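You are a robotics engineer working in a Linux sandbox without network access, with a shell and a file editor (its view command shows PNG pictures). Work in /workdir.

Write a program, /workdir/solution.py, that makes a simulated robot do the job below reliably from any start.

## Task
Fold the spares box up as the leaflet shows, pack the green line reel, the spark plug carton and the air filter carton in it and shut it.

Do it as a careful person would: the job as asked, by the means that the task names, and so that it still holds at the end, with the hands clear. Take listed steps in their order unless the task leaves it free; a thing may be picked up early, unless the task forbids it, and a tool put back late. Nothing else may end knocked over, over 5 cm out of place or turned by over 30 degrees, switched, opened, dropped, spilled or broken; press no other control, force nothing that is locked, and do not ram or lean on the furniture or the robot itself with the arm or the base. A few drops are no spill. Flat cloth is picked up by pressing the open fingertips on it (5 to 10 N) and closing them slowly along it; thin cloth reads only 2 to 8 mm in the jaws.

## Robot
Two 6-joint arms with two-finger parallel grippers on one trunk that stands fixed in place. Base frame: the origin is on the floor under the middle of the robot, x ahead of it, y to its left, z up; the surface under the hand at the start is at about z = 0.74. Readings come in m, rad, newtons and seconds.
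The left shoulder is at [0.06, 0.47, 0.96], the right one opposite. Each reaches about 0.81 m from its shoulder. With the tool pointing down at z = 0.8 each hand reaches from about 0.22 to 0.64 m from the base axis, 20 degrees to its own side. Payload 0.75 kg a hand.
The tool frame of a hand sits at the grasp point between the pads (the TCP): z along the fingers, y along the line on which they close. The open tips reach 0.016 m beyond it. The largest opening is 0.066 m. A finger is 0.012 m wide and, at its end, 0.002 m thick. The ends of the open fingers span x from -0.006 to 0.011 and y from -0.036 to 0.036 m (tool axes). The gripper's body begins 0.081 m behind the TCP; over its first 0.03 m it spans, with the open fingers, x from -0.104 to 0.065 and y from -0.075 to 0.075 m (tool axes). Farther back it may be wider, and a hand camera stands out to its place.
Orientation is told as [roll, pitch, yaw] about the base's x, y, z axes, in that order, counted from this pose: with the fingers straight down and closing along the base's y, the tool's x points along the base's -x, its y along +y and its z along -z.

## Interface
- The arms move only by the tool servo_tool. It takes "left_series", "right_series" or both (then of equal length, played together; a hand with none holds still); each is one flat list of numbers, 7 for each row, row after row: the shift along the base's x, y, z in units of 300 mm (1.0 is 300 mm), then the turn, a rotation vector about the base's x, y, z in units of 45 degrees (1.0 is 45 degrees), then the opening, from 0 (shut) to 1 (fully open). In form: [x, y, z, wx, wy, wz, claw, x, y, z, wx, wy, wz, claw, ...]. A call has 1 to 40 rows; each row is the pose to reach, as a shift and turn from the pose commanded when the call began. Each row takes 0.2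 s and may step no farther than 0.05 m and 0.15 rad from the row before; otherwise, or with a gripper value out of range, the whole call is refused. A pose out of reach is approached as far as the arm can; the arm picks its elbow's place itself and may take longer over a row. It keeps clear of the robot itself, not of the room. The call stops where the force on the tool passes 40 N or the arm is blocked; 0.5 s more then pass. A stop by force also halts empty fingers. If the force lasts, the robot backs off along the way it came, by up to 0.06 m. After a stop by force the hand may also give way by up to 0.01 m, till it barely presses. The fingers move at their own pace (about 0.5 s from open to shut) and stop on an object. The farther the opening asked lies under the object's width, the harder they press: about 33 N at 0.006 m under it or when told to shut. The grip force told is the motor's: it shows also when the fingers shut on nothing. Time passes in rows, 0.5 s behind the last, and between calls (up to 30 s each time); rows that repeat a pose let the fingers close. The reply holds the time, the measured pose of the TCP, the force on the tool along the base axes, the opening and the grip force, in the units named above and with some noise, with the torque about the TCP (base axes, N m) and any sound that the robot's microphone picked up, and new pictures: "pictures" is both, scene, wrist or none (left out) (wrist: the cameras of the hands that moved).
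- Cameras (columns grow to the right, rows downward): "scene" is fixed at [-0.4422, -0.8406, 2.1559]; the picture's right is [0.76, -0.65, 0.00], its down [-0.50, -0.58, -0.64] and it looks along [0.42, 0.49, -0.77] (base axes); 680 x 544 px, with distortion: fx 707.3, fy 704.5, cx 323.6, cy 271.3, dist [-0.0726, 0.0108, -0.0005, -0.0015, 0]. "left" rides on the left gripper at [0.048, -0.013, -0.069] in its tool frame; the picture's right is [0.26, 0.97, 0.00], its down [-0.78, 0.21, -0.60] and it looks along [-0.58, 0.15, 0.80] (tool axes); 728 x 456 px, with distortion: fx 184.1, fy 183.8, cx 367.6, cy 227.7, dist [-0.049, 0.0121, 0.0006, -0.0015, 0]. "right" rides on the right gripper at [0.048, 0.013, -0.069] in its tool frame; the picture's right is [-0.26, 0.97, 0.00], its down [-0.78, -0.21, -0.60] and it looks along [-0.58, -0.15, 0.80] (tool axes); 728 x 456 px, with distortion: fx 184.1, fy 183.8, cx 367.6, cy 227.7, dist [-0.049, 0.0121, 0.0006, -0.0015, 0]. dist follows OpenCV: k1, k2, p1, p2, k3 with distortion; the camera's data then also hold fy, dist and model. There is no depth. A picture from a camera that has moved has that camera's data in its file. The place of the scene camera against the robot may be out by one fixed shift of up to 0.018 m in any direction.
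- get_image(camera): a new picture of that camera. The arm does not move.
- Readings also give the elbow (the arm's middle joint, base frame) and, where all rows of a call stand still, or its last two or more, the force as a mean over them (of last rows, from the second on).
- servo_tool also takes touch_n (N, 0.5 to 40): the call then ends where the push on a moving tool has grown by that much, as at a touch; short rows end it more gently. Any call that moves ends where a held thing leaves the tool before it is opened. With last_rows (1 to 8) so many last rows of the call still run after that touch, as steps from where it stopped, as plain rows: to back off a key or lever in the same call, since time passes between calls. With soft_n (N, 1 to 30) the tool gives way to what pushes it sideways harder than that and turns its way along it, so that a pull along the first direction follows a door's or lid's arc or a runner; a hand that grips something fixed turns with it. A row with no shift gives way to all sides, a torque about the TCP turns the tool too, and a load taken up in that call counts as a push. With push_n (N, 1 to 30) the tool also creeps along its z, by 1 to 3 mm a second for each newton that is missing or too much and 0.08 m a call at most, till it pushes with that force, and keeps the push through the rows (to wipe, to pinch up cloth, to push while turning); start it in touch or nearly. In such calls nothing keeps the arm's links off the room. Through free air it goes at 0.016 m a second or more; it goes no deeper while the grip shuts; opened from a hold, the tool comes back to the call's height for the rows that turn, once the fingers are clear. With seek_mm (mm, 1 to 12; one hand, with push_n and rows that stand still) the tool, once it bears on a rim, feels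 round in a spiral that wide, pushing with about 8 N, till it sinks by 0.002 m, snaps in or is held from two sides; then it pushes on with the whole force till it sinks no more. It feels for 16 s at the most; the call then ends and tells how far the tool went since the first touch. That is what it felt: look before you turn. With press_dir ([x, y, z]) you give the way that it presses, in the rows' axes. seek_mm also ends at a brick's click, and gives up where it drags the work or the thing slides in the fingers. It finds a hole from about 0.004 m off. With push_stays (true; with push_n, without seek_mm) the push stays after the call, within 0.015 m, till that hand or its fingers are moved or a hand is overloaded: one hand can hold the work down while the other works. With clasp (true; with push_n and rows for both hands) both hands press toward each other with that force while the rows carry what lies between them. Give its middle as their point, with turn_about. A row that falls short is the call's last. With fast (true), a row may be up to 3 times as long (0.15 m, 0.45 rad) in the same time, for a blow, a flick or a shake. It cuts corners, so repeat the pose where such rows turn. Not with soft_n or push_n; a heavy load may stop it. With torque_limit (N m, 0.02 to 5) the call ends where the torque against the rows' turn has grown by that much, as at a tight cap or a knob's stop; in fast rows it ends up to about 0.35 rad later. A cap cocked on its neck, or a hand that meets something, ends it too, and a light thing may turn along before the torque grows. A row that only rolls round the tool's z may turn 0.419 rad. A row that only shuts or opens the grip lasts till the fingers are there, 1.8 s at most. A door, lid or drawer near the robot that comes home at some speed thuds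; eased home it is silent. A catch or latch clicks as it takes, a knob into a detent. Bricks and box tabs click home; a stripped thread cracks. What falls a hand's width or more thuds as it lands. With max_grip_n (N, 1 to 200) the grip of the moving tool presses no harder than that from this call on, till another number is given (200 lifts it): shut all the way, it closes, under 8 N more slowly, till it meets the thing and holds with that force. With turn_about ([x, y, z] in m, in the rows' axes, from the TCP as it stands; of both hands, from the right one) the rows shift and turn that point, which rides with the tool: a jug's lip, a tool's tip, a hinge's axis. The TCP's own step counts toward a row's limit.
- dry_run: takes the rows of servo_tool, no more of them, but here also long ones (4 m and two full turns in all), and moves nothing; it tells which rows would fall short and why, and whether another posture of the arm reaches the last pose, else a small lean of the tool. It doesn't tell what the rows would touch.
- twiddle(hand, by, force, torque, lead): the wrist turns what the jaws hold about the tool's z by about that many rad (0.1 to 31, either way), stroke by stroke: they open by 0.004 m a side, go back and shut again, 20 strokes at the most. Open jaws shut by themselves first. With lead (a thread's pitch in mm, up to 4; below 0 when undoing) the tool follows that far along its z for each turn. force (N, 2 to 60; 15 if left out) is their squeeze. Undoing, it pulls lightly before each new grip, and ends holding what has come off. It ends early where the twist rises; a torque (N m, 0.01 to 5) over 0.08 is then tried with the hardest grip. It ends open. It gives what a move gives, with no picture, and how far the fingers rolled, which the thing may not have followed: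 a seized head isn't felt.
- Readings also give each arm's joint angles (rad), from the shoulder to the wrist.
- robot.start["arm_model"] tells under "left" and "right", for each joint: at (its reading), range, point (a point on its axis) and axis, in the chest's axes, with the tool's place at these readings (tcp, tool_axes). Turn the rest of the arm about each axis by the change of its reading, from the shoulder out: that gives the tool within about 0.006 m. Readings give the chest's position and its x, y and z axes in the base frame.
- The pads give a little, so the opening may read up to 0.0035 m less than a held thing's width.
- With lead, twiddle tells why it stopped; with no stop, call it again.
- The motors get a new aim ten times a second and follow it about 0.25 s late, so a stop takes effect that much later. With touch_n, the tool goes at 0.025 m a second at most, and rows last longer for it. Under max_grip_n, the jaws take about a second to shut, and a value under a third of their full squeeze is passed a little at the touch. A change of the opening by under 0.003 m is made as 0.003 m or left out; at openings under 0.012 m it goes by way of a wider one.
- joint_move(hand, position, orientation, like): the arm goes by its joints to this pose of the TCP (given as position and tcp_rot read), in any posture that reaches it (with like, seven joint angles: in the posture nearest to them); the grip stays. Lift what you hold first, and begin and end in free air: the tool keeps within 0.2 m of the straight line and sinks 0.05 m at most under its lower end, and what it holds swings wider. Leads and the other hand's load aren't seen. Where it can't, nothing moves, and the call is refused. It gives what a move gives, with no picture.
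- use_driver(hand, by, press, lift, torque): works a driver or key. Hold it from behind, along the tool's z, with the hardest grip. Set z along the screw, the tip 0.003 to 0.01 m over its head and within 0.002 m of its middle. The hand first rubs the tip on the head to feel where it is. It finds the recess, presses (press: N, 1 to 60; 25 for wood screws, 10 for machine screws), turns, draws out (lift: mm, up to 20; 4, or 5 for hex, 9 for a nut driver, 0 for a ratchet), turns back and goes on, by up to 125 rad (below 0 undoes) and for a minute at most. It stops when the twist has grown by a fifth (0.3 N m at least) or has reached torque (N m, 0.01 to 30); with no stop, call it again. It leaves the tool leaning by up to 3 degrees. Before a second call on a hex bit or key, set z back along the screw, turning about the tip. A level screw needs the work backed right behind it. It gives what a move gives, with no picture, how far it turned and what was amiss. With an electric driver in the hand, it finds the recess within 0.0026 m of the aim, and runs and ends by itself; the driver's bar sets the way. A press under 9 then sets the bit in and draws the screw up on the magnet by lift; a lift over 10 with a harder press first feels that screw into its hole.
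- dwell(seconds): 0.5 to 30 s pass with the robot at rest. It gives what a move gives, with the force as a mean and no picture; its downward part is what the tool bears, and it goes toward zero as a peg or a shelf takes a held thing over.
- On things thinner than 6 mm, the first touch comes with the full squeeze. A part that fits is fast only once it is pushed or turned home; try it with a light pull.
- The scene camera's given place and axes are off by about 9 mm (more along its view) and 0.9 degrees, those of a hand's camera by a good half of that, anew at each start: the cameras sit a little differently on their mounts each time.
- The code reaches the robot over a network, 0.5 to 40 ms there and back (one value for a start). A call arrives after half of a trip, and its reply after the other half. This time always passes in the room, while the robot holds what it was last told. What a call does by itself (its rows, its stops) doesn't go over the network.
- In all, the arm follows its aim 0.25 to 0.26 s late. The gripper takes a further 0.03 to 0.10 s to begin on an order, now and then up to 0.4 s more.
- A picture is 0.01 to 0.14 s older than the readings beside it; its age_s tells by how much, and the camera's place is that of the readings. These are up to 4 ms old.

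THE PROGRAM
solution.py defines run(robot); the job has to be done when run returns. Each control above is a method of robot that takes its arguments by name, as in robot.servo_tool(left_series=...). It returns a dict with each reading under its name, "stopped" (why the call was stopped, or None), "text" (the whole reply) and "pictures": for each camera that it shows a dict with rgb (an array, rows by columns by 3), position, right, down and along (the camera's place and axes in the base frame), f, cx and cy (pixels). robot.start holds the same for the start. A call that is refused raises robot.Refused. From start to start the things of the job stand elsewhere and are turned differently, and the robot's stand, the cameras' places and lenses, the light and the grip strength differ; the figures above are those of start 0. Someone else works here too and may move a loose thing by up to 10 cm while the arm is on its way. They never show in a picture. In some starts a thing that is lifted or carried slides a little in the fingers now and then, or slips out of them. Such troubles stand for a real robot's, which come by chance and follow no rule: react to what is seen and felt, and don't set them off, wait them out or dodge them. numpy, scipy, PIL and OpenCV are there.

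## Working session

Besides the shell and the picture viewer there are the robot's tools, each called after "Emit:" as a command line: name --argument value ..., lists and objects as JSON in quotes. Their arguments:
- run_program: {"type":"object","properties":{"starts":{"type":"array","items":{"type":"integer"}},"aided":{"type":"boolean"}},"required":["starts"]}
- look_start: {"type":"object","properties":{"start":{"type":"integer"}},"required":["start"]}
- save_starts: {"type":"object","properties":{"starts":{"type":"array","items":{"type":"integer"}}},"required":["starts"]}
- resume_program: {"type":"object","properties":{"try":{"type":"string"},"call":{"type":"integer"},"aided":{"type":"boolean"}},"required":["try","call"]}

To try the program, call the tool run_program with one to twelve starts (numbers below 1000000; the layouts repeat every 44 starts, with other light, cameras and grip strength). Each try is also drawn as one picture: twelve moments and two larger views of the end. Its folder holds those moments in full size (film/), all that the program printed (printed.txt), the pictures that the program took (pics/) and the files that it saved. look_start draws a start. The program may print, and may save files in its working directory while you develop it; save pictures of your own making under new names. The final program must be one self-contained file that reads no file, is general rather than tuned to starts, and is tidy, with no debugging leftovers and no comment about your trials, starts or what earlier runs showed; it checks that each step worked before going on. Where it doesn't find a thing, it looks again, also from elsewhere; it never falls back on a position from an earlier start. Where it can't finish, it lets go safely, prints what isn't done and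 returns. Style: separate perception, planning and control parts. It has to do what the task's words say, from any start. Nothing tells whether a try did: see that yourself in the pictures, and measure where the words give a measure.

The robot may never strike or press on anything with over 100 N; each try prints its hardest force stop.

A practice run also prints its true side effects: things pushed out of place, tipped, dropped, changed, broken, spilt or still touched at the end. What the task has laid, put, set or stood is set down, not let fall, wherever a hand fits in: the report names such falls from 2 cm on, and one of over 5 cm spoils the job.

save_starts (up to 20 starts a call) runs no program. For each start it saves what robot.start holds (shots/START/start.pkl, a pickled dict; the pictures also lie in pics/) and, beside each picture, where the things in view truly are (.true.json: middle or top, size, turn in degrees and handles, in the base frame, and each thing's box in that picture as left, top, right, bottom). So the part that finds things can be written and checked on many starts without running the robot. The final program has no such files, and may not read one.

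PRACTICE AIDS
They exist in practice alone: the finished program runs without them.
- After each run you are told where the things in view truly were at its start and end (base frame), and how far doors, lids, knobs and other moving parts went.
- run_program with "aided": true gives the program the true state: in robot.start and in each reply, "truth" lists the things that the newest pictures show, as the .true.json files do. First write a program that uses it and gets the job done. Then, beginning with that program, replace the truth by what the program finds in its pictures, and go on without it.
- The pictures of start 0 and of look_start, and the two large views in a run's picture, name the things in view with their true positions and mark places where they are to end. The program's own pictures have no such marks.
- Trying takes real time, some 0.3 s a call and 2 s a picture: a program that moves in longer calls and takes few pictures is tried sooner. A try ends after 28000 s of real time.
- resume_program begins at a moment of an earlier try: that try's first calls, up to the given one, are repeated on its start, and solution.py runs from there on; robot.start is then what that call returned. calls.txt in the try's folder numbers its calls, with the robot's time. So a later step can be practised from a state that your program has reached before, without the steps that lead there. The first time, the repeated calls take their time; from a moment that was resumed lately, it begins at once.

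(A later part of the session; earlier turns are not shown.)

```bash
cd /workdir && cat p/4_control.py
```

```text
# ======================================================================================================
# Control: the arms
# ======================================================================================================

class Arm:
    """Keeps track of one arm, and turns wanted postures into commands that make up for friction and sag."""

    SLACK = vec(5, 10.5, 8, 3.3, 2.6, 6.3) * 1e-3

    def __init__(self, hand, start):
        self.hand, self.kinematics = hand, Kinematics(start, hand)
        self.read(start)
        self.command, self.aim, self.opening = self.pose, self.q, min(self.width, FULL_OPENING)
        self.heading, self.sag = np.zeros(6), vec(0, -10, -4, 0, 0, 0) * 1e-3
        self.astray = True

    def read(self, reply):
        turn = Rotation.from_euler('xyz', reply[self.hand + '_tcp_rot']).as_matrix()
        self.pose = frame(turn @ TOOL_DOWN, reply[self.hand + '_position'])
        self.q = self.kinematics.solve(self.pose, np.array(reply[self.hand + '_joint angles'])[Kinematics.USED])[0]
        self.width = reply[self.hand + '_width'] / MM

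    def path(self, targets, joint_error, step, turn):
        """The postures and openings, row by row, that lead through ways given in the base frame."""
        kinematics, rows = self.kinematics, []
        q, pose, width = self.aim, kinematics.forward(self.aim), self.opening
        for target in targets:
            goal, miss = kinematics.posture(target.pose, q + joint_error)
            if miss > 0.006:
                raise Trouble(f'the {self.hand} hand cannot reach far enough')
            goal = goal - joint_error + kinematics.wind_up(goal, target.force)
            goal_pose, start, change = kinematics.forward(goal), q, np.abs(goal - q)
            distance, angle = gap(pose, goal_pose)
            count = int(np.ceil(max(1, distance / step, angle / turn, change[5] / turn)))
            for share in np.arange(1, count + 1) / count:
                blend = start + (goal - start) * share
                turned = kinematics.forward(blend) if change[5] > 0.8 else between(pose, goal_pose, share)
                q = kinematics.solve(frame(turned[:3, :3], between(pose, goal_pose, share)[:3, 3]), blend)[0]
                rows.append((q, width + (target.width - width) * share))
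            pose, width = goal_pose, target.width
        return rows

    def pushing(self, force):
        """Rows that leave a hand where it touches something, and bring its push to this force."""
        goal = self.q + self.kinematics.wind_up(self.q, force)
        return [(self.aim + (goal - self.aim) * share, self.opening) for share in sweep(0, 1, 0.2)]

    def series(self, rows):
        """The numbers for servo_tool; the arm is then taken to be at the last row."""
        numbers, origin = [], self.command
        for q, width in rows:
            self.heading = np.clip(self.heading + (q - self.aim) / 1.5e-3, -1, 1)
            self.aim, self.opening, self.command = q, width, self.command_for(q)
            numbers += [*(self.command[:3, 3] - origin[:3, 3]) / 0.3,
                        *rotvec(self.command[:3, :3] @ origin[:3, :3].T) / (np.pi / 4), width / FULL_OPENING]
        return [float(number) for number in numbers]

    def command_for(self, q):
        return self.kinematics.forward(q + self.sag + self.SLACK * self.heading)

    def learn_sag(self, before):
        """After a move through free air, joints that slid, or stuck short of their aim, tell their sag."""
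        error = self.q - self.aim
        telling = ((self.q - before) * self.heading > 1.5e-3) | (error * self.heading < 0)
        self.sag -= 0.5 * telling * (np.abs(self.heading) > 0.9) * np.clip(error, -0.02, 0.02)


class Rig:
    """Both arms and their cameras. Ways are in the box frame unless another base is given."""

    WORLD = np.eye(4)

    def __init__(self, robot):
        self.robot, self.belief, self.table, self.holder, self.clicks = robot, Belief(), None, None, 0
        self.arms = {hand: Arm(hand, robot.start) for hand in HANDS}
        self.cameras = {hand: Camera(hand, arm.kinematics, robot.start['pictures'][hand], arm.pose)
                        for hand, arm in self.arms.items()}

    def call(self, method, hands, **arguments):
        """Calls the robot. If it stops short, the hands' commanded poses are no longer known."""
        try:
            reply = getattr(self.robot, method)(**arguments)
            problem = reply['stopped'] or ('a pose is out of reach' if 'out of reach' in reply['text'] else None)
            self.clicks += str(reply.get('heard')).count('click')
            for arm in self.arms.values():
                arm.read(reply)
        except self.robot.Refused as refusal:
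            problem = str(refusal)
        if problem:
            for hand in hands:
                self.arms[hand].astray = True
            raise Trouble(problem)

    def dwell(self, seconds):
        self.call('dwell', (), seconds=seconds)

    def picture(self, hand):
        return View(self.robot.get_image(camera=hand)['pictures'][hand], self.cameras[hand], self.arms[hand].q)

    def look(self, *hands, outcomes=()):
        views = [self.picture(hand) for hand in hands]
        self.belief = track_box(self.belief, views, self.table, outcomes)
        return views

    def tool(self, hand):
        arm = self.arms[hand]
        return arm.kinematics.forward(arm.q + self.belief.joint_error(hand))

    def tip(self, hand, finger=0):
        """A fingertip's place in the box frame."""
        point = TIP + vec(0, finger * self.arms[hand].width / 2, 0) * MM
        return apply(inverse(self.belief.box) @ self.tool(hand), point) / MM

    def move(self, ways, base=None, step=30, turn=0.11, free=False, hold=None, **options):
        """Takes each hand through its ways, by so many mm and rad a row. Free says that it touches nothing.
        Hold is a new force for the hand that holds the box."""
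        base = self.belief.box if base is None else base
        paths = {hand: self.arms[hand].path([in_frame(base, target) for target in targets],
                                            self.belief.joint_error(hand), step * MM, turn)
                 for hand, targets in ways.items()}
        if hold is not None:
            paths[self.holder] = self.arms[self.holder].pushing(base[:3, :3] @ hold)
        count = max(map(len, paths.values()))
        paths = {hand: rows + rows[-1:] * (count - len(rows)) for hand, rows in paths.items()}
        self.keep_apart(paths, count)
        for first in range(0, count, 40):
            before = {hand: self.arms[hand].q for hand in paths}
            series = {hand + '_series': self.arms[hand].series(rows[first:first + 40]) for hand, rows in paths.items()}
            self.call('servo_tool', paths, pictures='none', **series, **options)
            for hand in paths if free else ():
                self.arms[hand].learn_sag(before[hand])

    def keep_apart(self, paths, count):
        def bulk(hand, row):
            arm = self.arms[hand]
            q, width = paths[hand][row] if hand in paths else (arm.q, arm.width)
            return arm_spheres(arm.kinematics, q + self.belief.joint_error(hand), width)

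        gaps = [clearance(bulk('left', row), bulk('right', row)) for row in range(count)]
        if min(gaps) < min(gaps[0], 0) - 0.003:
            raise Trouble('the hands would meet')

    def settle(self, hand, target, base=None):
        """Moves through free air, and makes up for what the hand falls short."""
        goal, arm = (self.belief.box if base is None else base) @ target.pose, self.arms[hand]
        self.move({hand: [target]}, base, free=True)
        for _ in range(2):
            distance, angle = gap(self.tool(hand), goal)
            if distance < 0.8 * MM and angle < 0.008:
                break
            arm.aim, arm.heading = arm.q, np.zeros(6)
            self.move({hand: [target]}, base, free=True)

    def set_fingers(self, hand, width, rows=3, **options):
        arm = self.arms[hand]
        arm.opening = width
        self.call('servo_tool', [hand], pictures='none', **{hand + '_series': arm.series([(arm.aim, width)] * rows)},
                  **options)
        return arm.width

    def jump(self, hand, q):
        """Goes to a posture by the joints, which also makes the commanded pose known."""
        arm = self.arms[hand]
        command, like = arm.command_for(q), np.zeros(7)
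        like[Kinematics.USED] = q
        self.call('joint_move', [hand], hand=hand, position=command[:3, 3].tolist(), like=like.tolist(),
                  orientation=Rotation.from_matrix(command[:3, :3] @ TOOL_DOWN).as_euler('xyz').tolist())
        arm.command, arm.aim, arm.astray = command, q, False

    def press(self, hand, target):
        """Comes down on the card and holds it there until the hand is sent to rest."""
        self.move({hand: [raised(target, 10)]}, free=True)
        self.move({hand: [raised(target, -1)]}, step=5)
        self.holder = hand
        for share in (0.5, 1):
            self.move({}, hold=target.force * share)

    def let_go(self, height=75):
        hand, self.holder = self.holder, None
        here = Way(self.tool(hand), self.arms[hand].opening, np.zeros(3))
        self.move({hand: [raised(here, 2)] * 2 + [raised(here, height)]}, self.WORLD, step=20)

    def lift(self, hand, height=75, width=None):
        """Goes straight up from wherever the hand is commanded to be."""
        arm = self.arms[hand]
        arm.opening = arm.opening if width is None else width
        self.holder = None if hand == self.holder else self.holder
        rows = [(0, 0, z * MM / 0.3, 0, 0, 0, arm.opening / FULL_OPENING) for z in (0, 0, *sweep(0, height, 25))]
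        self.call('servo_tool', [hand], pictures='none', **{hand + '_series': np.ravel(rows).tolist()})
        arm.heading = np.sign(np.linalg.solve(arm.kinematics.jacobian(arm.q)[1], vec(0, 0, 1, 0, 0, 0)))
        self.jump(hand, arm.q)

    def rest(self, *hands, focus=0):
        for hand in hands:
            if self.arms[hand].astray:
                self.lift(hand)
            if hand == self.holder:
                self.let_go()
            self.move({hand: [rest_way(hand, self.belief.place, focus)]}, self.WORLD, free=True, max_grip_n=200)

    def arrive(self, hand, hover, outcomes=()):
        """Goes to a place over the box and looks at it from there."""
        for _ in range(2):
            box = self.belief.box
            self.move({hand: [hover]}, free=True)
            self.look(hand, outcomes=outcomes)
            shift = gap(box @ hover.pose, self.belief.box @ hover.pose)[0]
            if shift > 0.035:
                raise Trouble('the box has moved')
            if shift < 0.012:
                break
```

```bash
cd /workdir && cat p/5_job.py; cat dev/aid.py; cat dev/split.py; cat dev/force_ok.py
```

```text
# ======================================================================================================
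# Control: the job
# ======================================================================================================

class Job:
    """Folds, packs and shuts; each step is checked by sight and is tried again if it fell short."""

    TRIES = 4

    def __init__(self, robot):
        self.rig, self.room, self.spares = Rig(robot), None, {}
        self.folds = {Side: self.bend, Bend: self.bend, Ear: self.swing_ear, FrontWall: self.roll_front, BackWall: self.raise_back}

    @property
    def angles(self):
        return self.rig.belief.angles

    def tasks(self):
        """What is to be done, in order: a name, and an action that takes the number of earlier tries."""
        tasks = [('finding the box and the spares', self.survey), ('making room for the box', self.clear_table)]
        for k, step in enumerate(FOLDS):
            tasks.append((f'folding the {step.name}', lambda tries, k=k: self.fold(FOLDS[k:], tries)))
        for name in SLOTS:
            tasks.append((f'packing the {name}', lambda tries, name=name: self.pack(name)))
        return tasks + [('shutting the box', self.shut)]

    def carry_out(self, tasks):
        for k, (_, action) in enumerate(tasks):
            for tries in range(self.TRIES):
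                try:
                    action(tries)
                    break
                except Trouble as trouble:
                    reason = trouble
                    self.withdraw()
            else:
                print(f'Not done ({reason}):', ', '.join(name for name, _ in tasks[k:]))
                return

    def withdraw(self):
        """Lets go and takes both hands clear, the one that does not hold the box down first."""
        rig = self.rig
        for hand in sorted(HANDS, key=lambda hand: hand == rig.holder) * 2:
            arm = rig.arms[hand]
            try:
                if hand != rig.holder and apply(arm.pose, TIP)[2] < TABLE + 0.1:
                    rig.lift(hand, width=min(arm.width + 14, FULL_OPENING))
                rig.rest(hand)
            except Trouble:
                continue
        rig.belief.unsettle()

    # Looking about

    def survey(self, tries):
        rig, views = self.rig, {hand: [] for hand in HANDS}
        for far in (0, 1):
            for hand in sorted(HANDS, key=lambda hand: -OWN_SIDE[hand] * rig.arms[hand].pose[1, 3]):
                arm, target = rig.arms[hand], raised(survey_way(hand, far), 20 * tries)
                if arm.astray:
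                    rig.jump(hand, arm.kinematics.posture(target.pose, arm.q)[0])
                rig.move({hand: [target]}, rig.WORLD, free=True)
            for hand in HANDS:
                views[hand].append(rig.picture(hand))
        for hand in HANDS:
            rig.cameras[hand].calibrate(views[hand])
        views = views['right'] + views['left']
        anywhere = grid(np.arange(0.26, 0.58, 0.015), np.arange(-0.38, 0.14, 0.015), np.radians(np.arange(-180, 180, 7.5)))
        belief, support = locate_box(Belief(), views[:2] + views[2:3], anywhere)
        if support < 250:
            raise Trouble('the box is not to be seen')
        rig.table = TableMap(belief, views)
        rig.belief, self.room = belief, Room(rig.table, {hand: arm.kinematics for hand, arm in rig.arms.items()})
        self.spares = {}
        self.spot_spares(views)
        for name in set(SLOTS) - set(self.spares):
            self.seek(name)
        rig.table.discount(self.spares)

    def spot_spares(self, views, names=SLOTS):
        """Notes the spares that these pictures show whole, and returns their names."""
        seen = []
        for name in names:
            sightings = [see_spare(self.rig.belief, view, name, self.rig.table) for view in views]
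            place, misfit = min(filter(None, sightings), key=lambda sighting: sighting[1], default=(None, 1))
            if misfit < 3.5 * MM:
                self.spares[name] = place
                seen.append(name)
        return seen

    def seek(self, name):
        """Looks for a spare from one place after another."""
        for x, y, z in ((330, 200, 200), (440, 200, 200), (270, 120, 200), (380, 300, 220), (480, 90, 200), (380, 50, 230)):
            self.rig.move({'left': [way((x, y, TABLE / MM + z), stance(lean=-10), FULL_OPENING)]}, Rig.WORLD, free=True)
            if self.spot_spares([self.rig.picture('left')], [name]):
                return
        raise Trouble(f'the {name} is not to be seen')

    # Moving things

    def carry(self, name, targets, height):
        """Takes a spare and sets it down in one of the frames that targets(carrier) offers."""
        rig = self.rig

        def plan():
            carrier = Carrier(self.room, rig.belief, self.spares)
            return carrier.plan(name, targets(carrier))

        carry = plan()
        for hover in (85, 30):
            for _ in range(3):
                if carry is None:
                    return False
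                before = self.spares[name]
                rig.move({'left': [raised(carry.grip, hover, FULL_OPENING)]}, before, free=True)
                if not self.spot_spares([rig.picture('left')], [name]):
                    if hover == 30:
                        break
                    self.seek(name)
                self.spares[name] = nearest_alike(name, self.spares[name], before)
                shift, turn = gap(before, self.spares[name])
                if shift < 0.012 and turn < 0.15:
                    break
                rig.move({'left': [raised(carry.grip, 85, FULL_OPENING)]}, before, free=True)
                carry = plan()
            else:
                raise Trouble(f'the {name} keeps moving')
        self.pick_up(name, carry)
        self.put_down(name, carry, height)
        return True

    def pick_up(self, name, carry):
        rig = self.rig
        rig.settle('left', raised(carry.grip, 22), self.spares[name])
        rig.move({'left': [carry.grip]}, self.spares[name], step=8)
        if abs(rig.set_fingers('left', 0, 6, max_grip_n=7) - carry.size) > 5:
            raise Trouble(f'the {name} is not between the fingers')

    def put_down(self, name, carry, height):
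        rig, held = self.rig, carry.grip._replace(width=0)
        start, end = in_frame(self.spares[name], held), in_frame(carry.target, held)
        rig.move({'left': [raised(start, height), raised(end, height)]}, rig.WORLD, step=20, free=True)
        if rig.arms['left'].width < carry.size - 6:
            raise Trouble(f'the {name} slipped out')
        rig.settle('left', raised(end, height), rig.WORLD)
        rig.move({'left': [raised(end, 12)]}, rig.WORLD, step=12)
        rig.move({'left': [raised(end, -2)]}, rig.WORLD, step=4)
        self.spares[name] = carry.target
        width = min(carry.size + 10, FULL_OPENING)
        rig.set_fingers('left', width, max_grip_n=200)
        rig.move({'left': [raised(end, 25, width), raised(end, 85, width)]}, rig.WORLD, step=15)

    def park(self, name, line):
        if not self.carry(name, lambda carrier: carrier.parking_frames(name, line), 35):
            raise Trouble(f'there is no way to move the {name}')

    def clear_table(self, tries):
        """Moves the spares that lie where the box has to go."""
        rig = self.rig
        line = self.room.front_line(FOLDS, self.angles, rig.belief.place) + 0.06
        rig.rest('right')
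        for _ in range(6):
            rig.rest('left')
            self.spot_spares(rig.look('left', 'right'))
            in_the_way = [name for name, place in self.spares.items() if place[1, 3] < line]
            if not in_the_way:
                return
            self.park(max(in_the_way, key=lambda name: self.spares[name][1, 3]), line + 0.01)
        raise Trouble('the spares stay in the way')

    def drag(self, place):
        """Slides the box to a place with one fingertip of each hand."""
        rig, spots = self.rig, drag_spots(self.angles)
        goal = level_frame(*place, rig.belief.box[2, 3])
        stances = {hand: self.room.drag_stance(hand, np.array([apply(box, spot * MM)[:2] for box in (rig.belief.box, goal)]))
                   for hand, spot in spots.items()}

        def at(hand, box, height=0, force=(0, 0, 0)):
            return way(apply(box, spots[hand] * MM) / MM + UP * height, stances[hand], force=force)

        for hand in HANDS:
            rig.arrive(hand, in_frame(inverse(rig.belief.box), at(hand, rig.belief.box, 75)._replace(width=40)))
        box = rig.belief.box
        rig.move({hand: [at(hand, box, 10)] for hand in HANDS}, rig.WORLD, free=True)
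        rig.move({hand: [at(hand, box)] for hand in HANDS}, rig.WORLD, step=5)
        ends = {hand: apply(rig.tool(hand), TIP) + apply(goal, spot * MM) - apply(box, spot * MM)
                for hand, spot in spots.items()}
        rig.move({hand: [at(hand, box, 0, (0, 0, -9))] for hand in HANDS}, rig.WORLD, step=5)
        rig.move({hand: [at(hand, between(box, goal, share), 0, (0, 0, -9)) for share in sweep(0, 1, 0.125)]
                  for hand in HANDS}, rig.WORLD, step=15)
        extra = {hand: np.zeros(3) for hand in HANDS}
        for _ in range(3):
            short = {hand: (ends[hand] - apply(rig.tool(hand), TIP)) * (1, 1, 0) for hand in HANDS}
            if max(map(np.linalg.norm, short.values())) < 0.003:
                break
            extra = {hand: np.clip(extra[hand] + short[hand], -0.03, 0.03) for hand in HANDS}
            rig.move({hand: [at(hand, frame(origin=extra[hand]) @ goal, 0, (0, 0, -9))] for hand in HANDS},
                     rig.WORLD, step=6)
        rig.move({hand: [at(hand, goal), at(hand, goal, 75)] for hand in HANDS}, rig.WORLD)
        rig.belief.expect_place(place)
        rig.rest(*HANDS)
        rig.look(*HANDS)

    # Folding

    def fold(self, steps, tries):
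        rig, step = self.rig, steps[0]
        if tries:
            rig.rest(*HANDS, focus=step.focus)
            rig.look(*HANDS, outcomes=step.outcomes())
            if step.done(self.angles):
                return
        for _ in range(3):
            place = self.room.place_for(steps, self.angles, rig.belief.place, self.spares)
            if place is None:
                break
            self.drag(place)
        holder, target = step.hold
        rig.arrive(holder, raised(target, max(80 - apply(target.pose, TIP)[2] / MM, 50)))
        rig.press(holder, target)
        rig.belief.unsettle()
        self.folds[type(step)](step, tries)
        rig.rest(step.hand, holder, focus=step.focus)
        self.check(step)

    def check(self, step):
        self.rig.belief.unsettle()
        self.spot_spares(self.rig.look(*HANDS, outcomes=step.outcomes()))
        if not step.done(self.angles):
            raise Trouble(f'the {step.name} sprang back')

    def flick(self, step):
        """Lifts the panel's edge until a finger gets under it, harder each time."""
        rig, hand = self.rig, step.hand
        rig.arrive(hand, step.hover())
        for push in (15, 17, 19, 21, None):
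            distance, height = edge = step.edge(self.angles)
            if height > 6.5:
                return
            if push is None:
                raise Trouble('an edge will not lift')
            rig.settle(hand, step.at(distance + 5, height + 8))
            rig.move({hand: [step.at(distance + 4, -4.5)]}, step=4)
            floor = max(rig.tip(hand, step.finger)[2], -4)
            rig.move({hand: step.preload(distance, floor, push)}, step=8, hold=step.counter(push))
            touch = vec(step.place_of(rig.tip(hand, step.finger))[0], floor)
            if touch[0] > distance - 15:
                rig.move({hand: step.lifting(edge, touch, push)}, step=8)
            rig.move({hand: step.leaving()}, step=15, hold=step.counter(0))
            rig.belief.unsettle()
            rig.arrive(hand, step.hover(), step.lifted_outcomes())

    def bend(self, step, tries):
        rig, peak = self.rig, min(step.peak + 6 * tries, 176)
        self.flick(step)
        distance, height = step.edge(self.angles)
        rig.settle(step.hand, step.at(distance + 7, height + 8))
        rig.move({step.hand: step.sweep_over(self.angles, peak)}, step=8, hold=step.counter(5))
        rig.dwell(5)
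        rig.move({step.hand: step.let_go(peak)})

    def swing_ear(self, step, tries):
        rig, hand, peak = self.rig, step.hand, min(step.peak + 5 * tries, 174)
        rig.arrive(hand, raised(step.at(self.angles[step.side], max(self.angles[step.crease], 8), step.OPENING), 55))
        side, angle, free = self.angles[step.side], max(self.angles[step.crease], 8), step.result[step.crease]
        rig.settle(hand, step.at(side, angle, step.OPENING))
        if not 0.8 < rig.set_fingers(hand, 0) < 7:
            raise Trouble('an ear is not between the fingers')
        side = np.clip(side, 84, 89)
        rig.move({hand: [step.at(side, a) for a in sweep(angle, peak, 7)]}, turn=0.135)
        rig.dwell(4)
        loose = step.at(side, free, 25)
        rig.move({hand: [step.at(side, a) for a in sweep(peak, free, 7)] + [loose] * 3 + [raised(loose, 55)]}, turn=0.135)

    def roll_front(self, step, tries):
        rig = self.rig
        if self.angles['inner'] <= 45:
            self.flick(step)
        hover, rising = step.entry(self.angles)
        rig.arrive('left', hover)
        rig.settle('left', rising[0] if self.angles['inner'] <= 45 else hover)
        rig.move({'left': rising + step.roll()}, step=7)
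        rig.arms['left'].opening = 0
        rig.move({'left': step.pinch()}, turn=0.05)
        rig.set_fingers('left', 0, 2, max_grip_n=10)
        rig.belief.expect_angles({'front': 90, 'top': 60, 'inner': 119})
        rig.let_go(90)
        rig.arrive('right', step.on_ridge(85, width=50))
        rig.settle('right', step.on_ridge(57))
        clicks = rig.clicks
        for press in (10, 18, 26, 32, 38, 42):
            rig.move({'right': [step.on_ridge(47, press)] * 4}, step=6)
            if rig.clicks > clicks:
                break
        rig.move({'right': [step.on_ridge(47), step.on_ridge(90)]}, step=15)
        rig.rest('right')
        rig.set_fingers('left', 30, max_grip_n=200)
        rig.lift('left')

    def raise_back(self, step, tries):
        rig = self.rig
        if self.angles['lid'] < 18:
            rig.arrive('right', step.on_flap(self.angles, self.angles['lid'], 40, 70))
            angles = self.angles
            rig.settle('right', step.on_flap(angles, angles['lid'], 22))
            if not 0.8 < rig.set_fingers('right', 0) < 7:
                raise Trouble('the flap is not between the fingers')
            rig.move({'right': step.lift_lid(angles)}, step=15)
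            rig.dwell(2)
            rig.move({'right': step.lower_lid(angles)}, step=20)
            rig.belief.expect_angles({'back': 1, 'lid': 26})
        rig.move({'right': step.round_lid(self.angles)}, free=True)
        rig.move({'right': step.creep_under(self.angles)}, step=10)
        rig.move({'right': step.push_up(self.angles)}, step=8)
        rig.dwell(4)
        rig.move({'right': step.let_go()}, step=12)

    # Packing and shutting

    def pack(self, name):
        rig = self.rig
        for _ in range(3):
            rig.rest('left')
            if name not in self.spot_spares(rig.look(*HANDS)):
                self.seek(name)
            if is_packed(rig.belief.box, name, self.spares[name]):
                return
            if not self.carry(name, lambda carrier: [slot_frame(rig.belief.box, name)], 62):
                self.park(name, rig.belief.place[1] + 0.15)
        raise Trouble(f'the {name} is not in the box')

    def shut(self, tries):
        rig, step = self.rig, Shut()
        rig.look(*HANDS, outcomes=step.outcomes())
        if step.done(self.angles):
            return
        rig.arrive('left', step.guide(110, 70, 45, 40))
        rig.settle('left', step.guide(82, 40, 52, 16))
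        rig.move({'left': [step.guide(72.5, 40, 52, 16)]}, step=4)
        rig.arrive('right', step.approach(self.angles, 70)._replace(width=40))
        rig.settle('right', step.approach(self.angles, 8))
        rig.move({'right': step.swing(self.angles)}, step=5)
        rig.move({'left': [step.guide(72.5, 40, 30, 17)]}, turn=0.05)
        for lid, press in ((72, 3), (82, 8)):
            rig.move({'right': [step.pressing(lid, press)] * 2}, step=5)
        rig.move({'left': [step.guide(82, 46, 40, 17), step.guide(95, 60, 40, 17)]}, step=6)
        rig.move({'right': [step.pressing(91, 12)] * 2}, step=5)
        rig.move({'left': [step.guide(80, 75, 30), step.on_top(70)]})
        rig.move({'left': [step.on_top(48, 12)] * 3}, step=5)
        rig.move({'right': [step.pressing(91, 0), raised(step.pressing(91, 0), 60)]}, step=15)
        rig.move({'left': [step.on_top(48), step.on_top(100)]}, step=10)
        rig.rest(*HANDS)
        rig.dwell(5)
        self.check(step)


def run(robot):
    job = Job(robot)
    job.carry_out(job.tasks())


# ---- development layer (never part of the final program)
import pickle, time, traceback, os, re
np.set_printoptions(precision=1, suppress=True, linewidth=200)
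class D:
    t=0; n=0; ang={}; things={}; task=''; looks=[]; snaps={}; log=None; fresh=set(); rig=None; pics=0
def dlog(*a):
    print('%4d %6.1f'%(D.n,D.t),*a,file=D.log,flush=True)
def say(*a):
    dlog(*a); print(D.n,*a)
def tname(n):
    n=n[11:]; w='far ' if n.startswith('left') else 'near ' if n.startswith('right') else ''
    if w: n=n.split(' ',1)[1]
    return w+{'front wall':'front','wall top':'top','inner wall':'inner','back wall':'back','lid flap':'flap','lid wing':'wing'}.get(n,n)
def short(n): return ''.join(w[0] for w in n.split()).upper() if ' ' in n else n
class Proxy:
    def __init__(s,r): s.r=r; s.Refused=r.Refused; s.start=r.start
    def __getattr__(s,m):
        def f(**a):
            try: r=getattr(s.r,m)(**a)
            except s.Refused as e: D.n+=1; dlog(m,'REFUSED',str(e)[:300]); raise
            D.n+=1; D.t=r.get('t',D.t); D.fresh=set()
            for x in r.get('truth') or []:
                D.things[x['name']]=x
                if 'now' in x: D.ang[tname(x['name'])]=x['now']; D.fresh.add(tname(x['name']))
            src='>'.join('%s:%d'%(f.name,f.lineno) for f in traceback.extract_stack()[:-1] if f.name not in('f','call','<lambda>','run','<module>','wrapped','move','carry_out','fold') and 'solution' in f.filename)
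            if m=='get_image': D.raw=r['pictures'][a['camera']]; D.pics+=1
            else:
                hs=[h for h in HANDS if h+'_series' in a or a.get('hand')==h]
                dlog(m[:5],src[-60:],*['%s n%d w%.1f F%s'%(h[0],len(a.get(h+'_series',[]))//7,r[h+'_width']*1000,np.round(r[h+'_contact_force']))+(' tip%s'%np.round(apply(inverse(D.rig.belief.box)@D.rig.arms[h].kinematics.forward(np.array(r[h+'_joint angles'])[Kinematics.USED]+D.rig.belief.joint_error(h)),TIP)*1000) if D.rig else '') for h in hs],r.get('heard') or '')
                if r['stopped']: say('STOP',src[-40:],r['stopped'][:100])
                if r.get('heard'): say('heard',r['heard'])
                for l in r['text'].split('\n'):
                    if 'out of reach' in l: say('REACH',src[-40:],l[:200])
                if PEEK and re.search(PEEK,src):
                    before=dict(D.ang); fresh=set()
                    for c in PEEKCAM or hs[-1:] or ['right']:
                        p=s.get_image(camera=c)['pictures'][c]['rgb'][...,::-1]; cv2.imwrite('peek%03d_%s.jpg'%(D.n,c),p if c=='scene' else p[::-1,::-1]); fresh|=D.fresh
                    dlog('   peek',true_box(),' '.join('%s=%.0f'%(short(k),D.ang[k]) for k in CREASES if k in fresh and abs(D.ang[k]-before.get(k,0))>.7))
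            return r
        return f
def true_box():
    x=D.things.get('spares box'); return None if x is None else (*x['centre'][:2],(x['yaw']+360)%360-180,x['tilt'])
_picture=Rig.picture
def picture(s,hand):
    v=_picture(s,hand); p=dict(D.raw); p['rgb']=cv2.imencode('.png',np.ascontiguousarray(p['rgb']))[1]
    v.rec=dict(n=D.n,hand=hand,q=v.q,pic=p,ang=dict(D.ang),fresh=set(D.fresh),box=true_box(),things={k:x for k,x in D.things.items() if k in SIZES},task=D.task,
               belief=(s.belief.mean.copy(),s.belief.cov.copy()),arms={h:(a.q,a.width) for h,a in s.arms.items()})
    D.looks.append(('pic',v.rec)); return v
Rig.picture=picture
_track=track_box
def track_box(belief,views,table,outcomes=(),*more,**kw):
    rec=dict(ns=[v.rec['n'] for v in views],prior=(belief.mean.copy(),belief.cov.copy()),outcomes=list(outcomes),task=D.task,more=(more,kw)); D.looks.append(('look',rec))
    fresh=set().union(*[v.rec['fresh'] for v in views])
    if outcomes and not set(outcomes[0])<=fresh:
        n=D.n; D.rig.robot.get_image(camera='scene'); fresh|=D.fresh
    rec['ang']=dict(D.ang); rec['fresh']=fresh; rec['box']=true_box()
    try: b=_track(belief,views,table,outcomes,*more,**kw)
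    except Trouble:
        say('LOST',true_box(),belief.place,' '.join('%s %.0f/%.0f'%(short(k),belief.angles[k],D.ang[k]) for k in fresh if abs(belief.angles[k]-D.ang[k])>4))
        if not CHEAT: raise
        b=belief.copy(); b.expect_angles({k:D.ang[k] for k in fresh},1); T=true_box(); b.expect_place((*T[:2],np.radians(T[2])))
        for v in views: b.fit(v)
    rec['post']=(b.mean.copy(),b.cov.copy()); T=true_box()
    if T:
        e=np.r_[(b.place[:2]-T[:2])*1000,(np.degrees(b.place[2])-T[2]+180)%360-180]
        bad={k for k in fresh if abs(b.angles[k]-D.ang[k])>(6 if not outcomes or k not in outcomes[0] else 4)}
        dlog('look',''.join(v.camera.hand[0] for v in views),T,'err',e,' '.join('%s %.0f/%.0f'%(short(k),b.angles[k],D.ang[k]) for k in CREASES if k in fresh and(abs(b.angles[k]-D.ang[k])>2.5 or outcomes and k in outcomes[0])))
        if bad or np.abs(e[:2]).max()>20 or abs(e[2])>5: say('off',np.round(e),' '.join('%s %.0f/%.0f'%(short(k),b.angles[k],D.ang[k]) for k in bad))
        if CHEAT and bad: b.expect_angles({k:D.ang[k] for k in bad},1)
    return b
_drag=Job.drag
def drag(s,place):
    _drag(s,place); say('drag to %.3f %.3f %.0f'%(*place[:2],np.degrees(place[2])),'err',np.round((s.rig.belief.place-place)*(1000,1000,57.3)))
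Job.drag=drag
def snapshot(job):
    r=job.rig
    return pickle.dumps(dict(n=D.n,t=D.t,start=D.start,ang=D.ang,things=D.things,arms={h:{k:v for k,v in a.__dict__.items() if k!='kinematics'} for h,a in r.arms.items()},
        cams={h:(c.mount,c.table_tint) for h,c in r.cameras.items()},belief=(r.belief.mean,r.belief.cov),table=r.table and r.table.__dict__,clicks=r.clicks,holder=r.holder,
        job={k:v for k,v in job.__dict__.items() if k not in('rig','room','folds')}))
def restore(job,S):
    r=job.rig; D.n,D.t,D.ang,D.things=S['n'],S['t'],S['ang'],S['things']; r.clicks=S['clicks']; r.holder=S.get('holder'); job.__dict__.update(S['job'])
    for h in HANDS: r.arms[h].__dict__.update(S['arms'][h]); r.cameras[h].mount,r.cameras[h].table_tint=S['cams'][h]
    r.belief.mean,r.belief.cov=S['belief']; r.table=TableMap.__new__(TableMap); r.table.__dict__.update(S['table']); job.room=Room(r.table,{h:a.kinematics for h,a in r.arms.items()})
def run(robot):
    D.log=open('dev.txt','w'); robot=Proxy(robot); S=None; D.looks=[]; D.snaps={}; D.n=0; D.ang={}; D.things={}
    if RESUME:
        snaps={k:pickle.loads(v) for k,v in pickle.load(open('/workdir/runs/%s/snaps.pkl'%RESUME,'rb')).items()}; t=robot.start.get('t')
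        first=min(snaps,key=lambda k:abs(snaps[k]['t']-t)) if t is not None else FIRST; S=snaps[first]; print('resumed',first,S['t'],t); robot.start=S['start']
    D.start={k:v for k,v in robot.start.items() if k!='pictures'}; D.start['pictures']={h:{k:v for k,v in p.items() if k!='rgb'} for h,p in robot.start['pictures'].items()}
    job=Job(robot); D.rig=job.rig
    if S: restore(job,S)
    def wrap(name,action):
        def wrapped(tries):
            D.task=name; D.snaps[name,tries]=snapshot(job); dlog('==',name,tries); n,t=D.n,D.t; before=dict(D.ang)
            if STOP and STOP in name: raise SystemExit
            try: action(tries)
            except Trouble as e:
                say('TROUBLE',name,tries,e,'>'.join('%s:%d'%(f.name,f.lineno) for f in traceback.extract_tb(e.__traceback__)[2:])[-60:])
                if HALT: raise SystemExit
                raise
            finally:
                T=true_box()
                say('%s@%d %ds'%(name.replace('folding the ','').replace('packing the ','')[:14],n,D.t-t),'%.3f %.3f %.0f'%T[:3] if T else '',' '.join('%s=%.0f'%(short(k),v) for k,v in D.ang.items() if abs(v-before.get(k,0))>2.5))
        return name,wrapped
    tasks=[wrap(*t) for t in job.tasks()]
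    if S: tasks=tasks[[n for n,_ in tasks].index(first[0]):]
    try: job.carry_out(tasks)
    except SystemExit: pass
    finally:
        D.snaps['end',0]=snapshot(job); pickle.dump(D.snaps,open('snaps.pkl','wb')); pickle.dump(D.looks,open('looks.pkl','wb'))
        say('END t=%d pics=%d'%(D.t,D.pics))
_move=Rig.move
def move(s,ways,*a,**k):
    src=[f.name for f in traceback.extract_stack()]
    if SPLIT[0]==src[-2] and len(ways)==1 and len(*ways.values())>SPLIT[1]:
        (h,W),=ways.items()
        for i in range(0,len(W),SPLIT[1]): piece(s,{h:W[i:i+SPLIT[1]]},*a,**k)
    else: _move(s,ways,*a,**k)
def piece(s,*a,**k): _move(s,*a,**k)
Rig.move=move
_check=Job.check
def check(s,step):
    try: _check(s,step)
    except Trouble as e:
        if 'sprang' not in str(e) or all(k in D.looks[-1][1]['fresh'] for k in step.least): raise
        say('FORCED',e); s.rig.belief.expect_angles(step.result)
Job.check=check
```

```bash
cd /workdir && tail -60 runs/069_start8/dev.txt | cut -c1-170; cat x/ops2.py | sed -n '/def roll/,/def back_up/p'
```

```text
 200  322.5 == folding the front 0
 201  326.8 servo arrive:1453 r n15 w60.0 F[-3. -4.  1.] tip[  0. -49.  81.] 
 202  326.8 look r (0.374, -0.005, 0.0, 0) err [ 0.5 -0.8  0.5] 
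 203  328.1 servo press:1420 r n3 w60.0 F[-1. -2.  2.] tip[  2. -49.  15.] 
 204  329.2 servo press:1421 r n3 w59.9 F[-4. -4.  6.] tip[ -0. -48.   5.] 
 205  330.7 servo press:1424 r n5 w59.9 F[ 0. -1. 15.] tip[  1. -48.   5.] 
 206  332.2 servo press:1424 r n5 w59.9 F[ 1.  2. 24.] tip[  0. -48.   5.] 
 207  333.5 servo roll_front:1739>flick:1696>arrive:1453 l n4 w65.9 F[0. 0. 1.] tip[ -1. 133.  73.] 
 208  333.5 look l (0.375, -0.004, 0.0, 0) err [ 1.  -0.9  0.4] 
 209  334.6 servo roll_front:1739>flick:1703>settle:1394 l n2 w65.9 F[ 0. -1.  2.] tip[ -0. 138.  16.] 
 210  335.3 servo roll_front:1739>flick:1703>settle:1400 l n1 w65.9 F[ 1. -0.  0.] tip[  0. 137.  14.] 
 211  336.7 servo roll_front:1739>flick:1704 l n4 w65.9 F[-6.  8. 12.] tip[  0. 137.   5.] 
 212  339.2 servo roll_front:1739>flick:1706 l n10 w66.1 F[ 0. 15. -1.] tip[  1. 132.   5.] r n10 w59.9 F[ 0. -9. 17.] tip[ -2. -50.   4.] 
 213  342.9 servo roll_front:1739>flick:1709 l n16 w65.9 F[1. 7. 3.] tip[-1. 88. 56.] 
 214  344.9 servo roll_front:1739>flick:1710 l n7 w65.9 F[ 1.  1. -3.] tip[  1. 133.  71.] r n7 w59.9 F[ 4.  6. 22.] tip[ -2. -50.   4.] 
 215  345.6 servo roll_front:1739>flick:1712>arrive:1453 l n1 w65.9 F[ 0.  1. -3.] tip[  1. 132.  71.] 
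 216  345.6 look l (0.374, -0.004, 0.0, 0) err [ 2.  -3.1  1. ] front 1/1 top 6/2 inner 28/34
 216  345.6 off [ 2. -3.  1.] inner 28/34
 217  347.8 servo roll_front:1741>arrive:1453 l n6 w0.0 F[-3.  2.  1.] tip[ 40. 165.  50.] 
 218  347.8 look l (0.374, -0.005, 0.0, 0) err [ 2.  -2.4  1.1] top 6/2
 219  349.0 servo roll_front:1742>settle:1394 l n2 w0.0 F[-6. 10.  6.] tip[ 43. 167.  18.] 
 220  349.7 servo roll_front:1742>settle:1400 l n1 w0.0 F[-1.  5.  4.] tip[ 43. 165.  17.] 
 221  350.4 servo roll_front:1742>settle:1400 l n1 w0.0 F[5. 4. 1.] tip[ 44. 165.  17.] 
 222  351.7 servo roll_front:1743>piece:1952 l n4 w0.0 F[-7. 17.  8.] tip[ 48. 161.  18.] 
 223  351.7    peek (0.375, -0.007, -1.0, 0) 
 224  352.8 servo roll_front:1743>piece:1952 l n3 w0.0 F[ 1.  3. -1.] tip[ 43. 140.  35.] 
 225  352.8    peek (0.376, -0.007, -1.0, 0) 
 226  354.2 servo roll_front:1743>piece:1952 l n4 w0.0 F[ 1.  4. -3.] tip[ 40. 124.  49.] 
 227  354.2    peek (0.376, -0.008, -1.0, 0) 
 228  355.5 servo roll_front:1743>piece:1952 l n4 w0.0 F[-4.  6.  1.] tip[ 40. 104.  62.] 
 229  355.5    peek (0.375, -0.008, -1.0, 0) 
 230  356.9 servo roll_front:1743>piece:1952 l n4 w0.0 F[-4.  6.  3.] tip[39. 81. 68.] 
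 231  356.9    peek (0.375, -0.008, -1.0, 0) 
 232  358.8 servo roll_front:1743>piece:1952 l n7 w60.4 F[ 6. -1. -1.] tip[38. 93. 52.] 
 233  358.8    peek (0.375, -0.008, -1.0, 0) 
 234  360.1 servo roll_front:1743>piece:1952 l n4 w61.0 F[-9. 13.  7.] tip[42. 85. 47.] 
 235  360.1    peek (0.376, -0.008, -1.0, 0) 
 236  361.7 servo roll_front:1743>piece:1952 l n5 w39.0 F[-3.  4.  4.] tip[41. 58. 41.] 
 237  361.7    peek (0.376, -0.008, -2.0, 0) 
 238  363.5 servo roll_front:1743>piece:1952 l n4 w32.9 F[-2.  4.  4.] tip[39. 56. 24.] 
 239  363.5    peek (0.376, -0.008, -2.0, 0) 
 240  364.7 servo roll_front:1743>piece:1952 l n1 w25.5 F[-0.  2.  5.] tip[38. 56. 20.] 
 241  364.7    peek (0.376, -0.008, -2.0, 0) 
 242  365.7 servo roll_front:1745>piece:1952 l n2 w12.3 F[ 9. -7.  1.] tip[37. 58. 19.] 
 243  365.7    peek (0.376, -0.008, -1.0, 0) 
 244  368.0 servo roll_front:1745>piece:1952 l n9 w2.7 F[-4.  3. 10.] tip[34. 62. 15.] 
 245  368.0    peek (0.376, -0.008, -1.0, 0) 
 246  369.0 servo roll_front:1745>piece:1952 l n2 w1.9 F[-4.  4.  8.] tip[33. 63. 13.] 
 247  369.0    peek (0.376, -0.008, -1.0, 0) 
 248  370.0 servo roll_front:1746>set_fingers:1405 l n2 w2.3 F[-1. -0.  4.] tip[33. 63. 12.] 
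 248  370.0 front@200 47s 0.376 -0.008 -1 inner=86 top=5 front=16 FFE=92 FS=90
 248  370.0 END t=370 pics=17
def roll(g,h,c,z0):
    def P(v,z,lean,w=0): return g.P((0,v,z),tilt(rpy(0,0,0),(0,1),lean),w,-1)
    g.go(**{h:[P(c+10,50,30)]},free=True); low=max(0,z0-12); g.settle(h,*P(c+6,low+1,30))
    way=[P(c-8,low+1,30)]+[P(71.6+r*np.cos(a),r*np.sin(a),30-12*a/1.57) for a,r in zip(np.linspace(.15,1.57,10),np.linspace(78,72,10))]
    g.go(**{h:way},step=.01,pics='wrist'); g.show(h); g.angles('up')
    def Q(phi,r,lean,out):
        v,z=68+r*np.cos(np.radians(phi)),45+r*np.sin(np.radians(phi)); return P(v,z,lean,max(0,(out-v)/np.cos(np.radians(lean))))
    for way in([Q(100,28,18,0),Q(115,30,18,70),Q(130,31,18,78),Q(145,32,18,82)],[Q(160,33,18,83),Q(175,33,17,83),Q(190,33,15,81)],[Q(205,33,12,79),Q(220,33,8,77),Q(235,33,4,76)],[Q(248,33,0,75),Q(256,33,0,74)]):
        g.go(**{h:way},step=.006,pics='wrist'); g.show(h); g.angles()
    g.arm[h].opening=0; g.go(**{h:[(None,0)]*6},max_grip_n=20,pics='wrist'); g.show(h); g.angles('squeezed')
    g.go(**{h:[(None,.03)]*3+[g.P((0,68,80),rpy(0,0,0),30)]},max_grip_n=200,pics='wrist'); g.angles('set')


def roll2(g,h,first,u=40,lx=15):
    def R(lean): return tilt(tilt(rpy(0,0,0),(1,0),lx),(0,1),lean)
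    def P(v,z,lean,out=0,F=0):
        T,w=g.P((u,v,z),R(lean),np.clip((out-v)/np.cos(np.radians(lean)),0,64),-1); T[:3,3]+=give(g,h,(0,0,-F)); return T,w
    if not first: g.go(**{h:[P(105,85,30,150)]},free=True); g.calib(h)
    g.go(**{h:[P(92,58,30,140),P(68,60,30,120),P(57,58,30,109),P(48,55,30,82),P(43,48,30,77),P(41,40,30,75,2),P(44,32,28,74,3),P(51,25,25,74,4)]},step=.006,pics='wrist'); g.show(h); g.angles()
    def O(lean,F,z=16,w=9):
        T,w=g.P((u,73,z),R(lean),w,1); T[:3,3]+=give(g,h,(0,0,-F)); return T,0
    g.arm[h].opening=0
    g.go(**{h:[O(25,5,w=18)]*2+[O(15,8,w=13),O(5,10),O(0,8)]},pics='wrist',turn=.05); g.show(h); g.angles('w %.1f'%(g.arm[h].width*1000))
def ridge(g,h,u=-55,Fs=(10,18,26,32,38)):
    R=tilt(stance(g,h,(u,66),15),(-1,0),8)
    g.go(**{h:[g.P((u,60,85),R,50)]},free=True); g.calib(h); g.settle(h,*g.P((u,66,55),R,0))
    for F in Fs:
        T,w=g.P((u,66,47),R,0); T[:3,3]+=give(g,h,g.box[:3,:3]@vec(0,-.1*F,-F)); g.go(**{h:[(T,w)]*4},step=.006,pics='wrist'); g.show(h); g.angles('F%d'%F)
        if g.last['stopped']: break
def ridge_anchor(g,h='left',side=-6,N=18):
    R=tilt(rpy(0,0,90),(0,1),38); anchor(g,h,(0,68),R,w=50,N=N,z=48,side=(0,side))
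def lid_flick(g,h='right',F=8,top=55):
    d=vec(0,1); R=tilt(rpy(0,0,0),d,-20); f=-1 if (R[:2,1]@d)>0 else 1; w=66; L=134.3
    def P(x,z,F=0,N=0):
        T,ww=g.P((0,-116.5-x,z),R,w,f); T[:3,3]+=give(g,h,g.box[:3,:3]@vec(*d*F,-N)); return T,ww
    g.go(**{h:[P(L+5,65)]},free=True); g.calib(h); g.settle(h,*P(L+6,8))
    g.go(**{h:[P(L+5,-4.5)]},step=.004); zt=max(-4.,apply(g.inbox(h),TIP+vec(0,f*w*MM/2,0))[2]*1000)
    g.go(**{h:[P(L-2,zt-1,3)]*3+[P(L-4,zt,F,4)]*3},step=.008); g.show(h,'pre')
    g.go(**{h:[P(L*np.cos(a)-4,L*np.sin(a)+zt,F*(1-.5*a)) for a in np.radians(np.arange(4,top+1,4))]},step=.012,pics='wrist'); g.angles('top'); g.r.dwell(seconds=2)
    g.go(**{h:[P(L*np.cos(a)+3,L*np.sin(a)-4) for a in np.radians([top-10,top-20,top-30])]+[P(L+10,50),P(L+25,90)]},step=.02,pics='wrist'); g.angles('set')
def lid_point(g,back,lid,s,lean,off=0,F=(0,0),h='right'):
    p=apply(panel_frames({'back':back,'lid':lid})['lid'],vec(0,-116.5-s,-1.35-off)*MM)*1000
    T,w=g.P(p,tilt(rpy(0,0,0),(0,-1),lean),0); T[:3,3]+=give(g,h,g.box[:3,:3]@vec(0,F[0],-F[1])); return T,w
def lid_sweep(g,h='right'):
    b,l=g.ang['back'],g.ang['lid']; P=lambda *a,**k: lid_point(g,*a,**k)
    g.go(**{h:[P(b,l,160,35,-20),P(b,l,155,35,20)]},free=True); g.calib(h); way=[P(b,l,122,35,18)]
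    for k in np.linspace(0,1,8)[1:]: way.append(P(b+(50-b)*k,l+(40-l)*k,122-8*k,35-5*k,max(0,18-30*k)))
    g.go(**{h:way},step=.015,pics='wrist'); g.show(h); g.angles()
    for b,l,s,lean in((70,43,110,25),(85,48,108,20),(90,60,108,18)):
        g.go(**{h:[P(b,l,s,lean,F=(1,1))]},step=.012,pics='wrist'); g.show(h); g.angles()
def back_up(g,h='right'):
```

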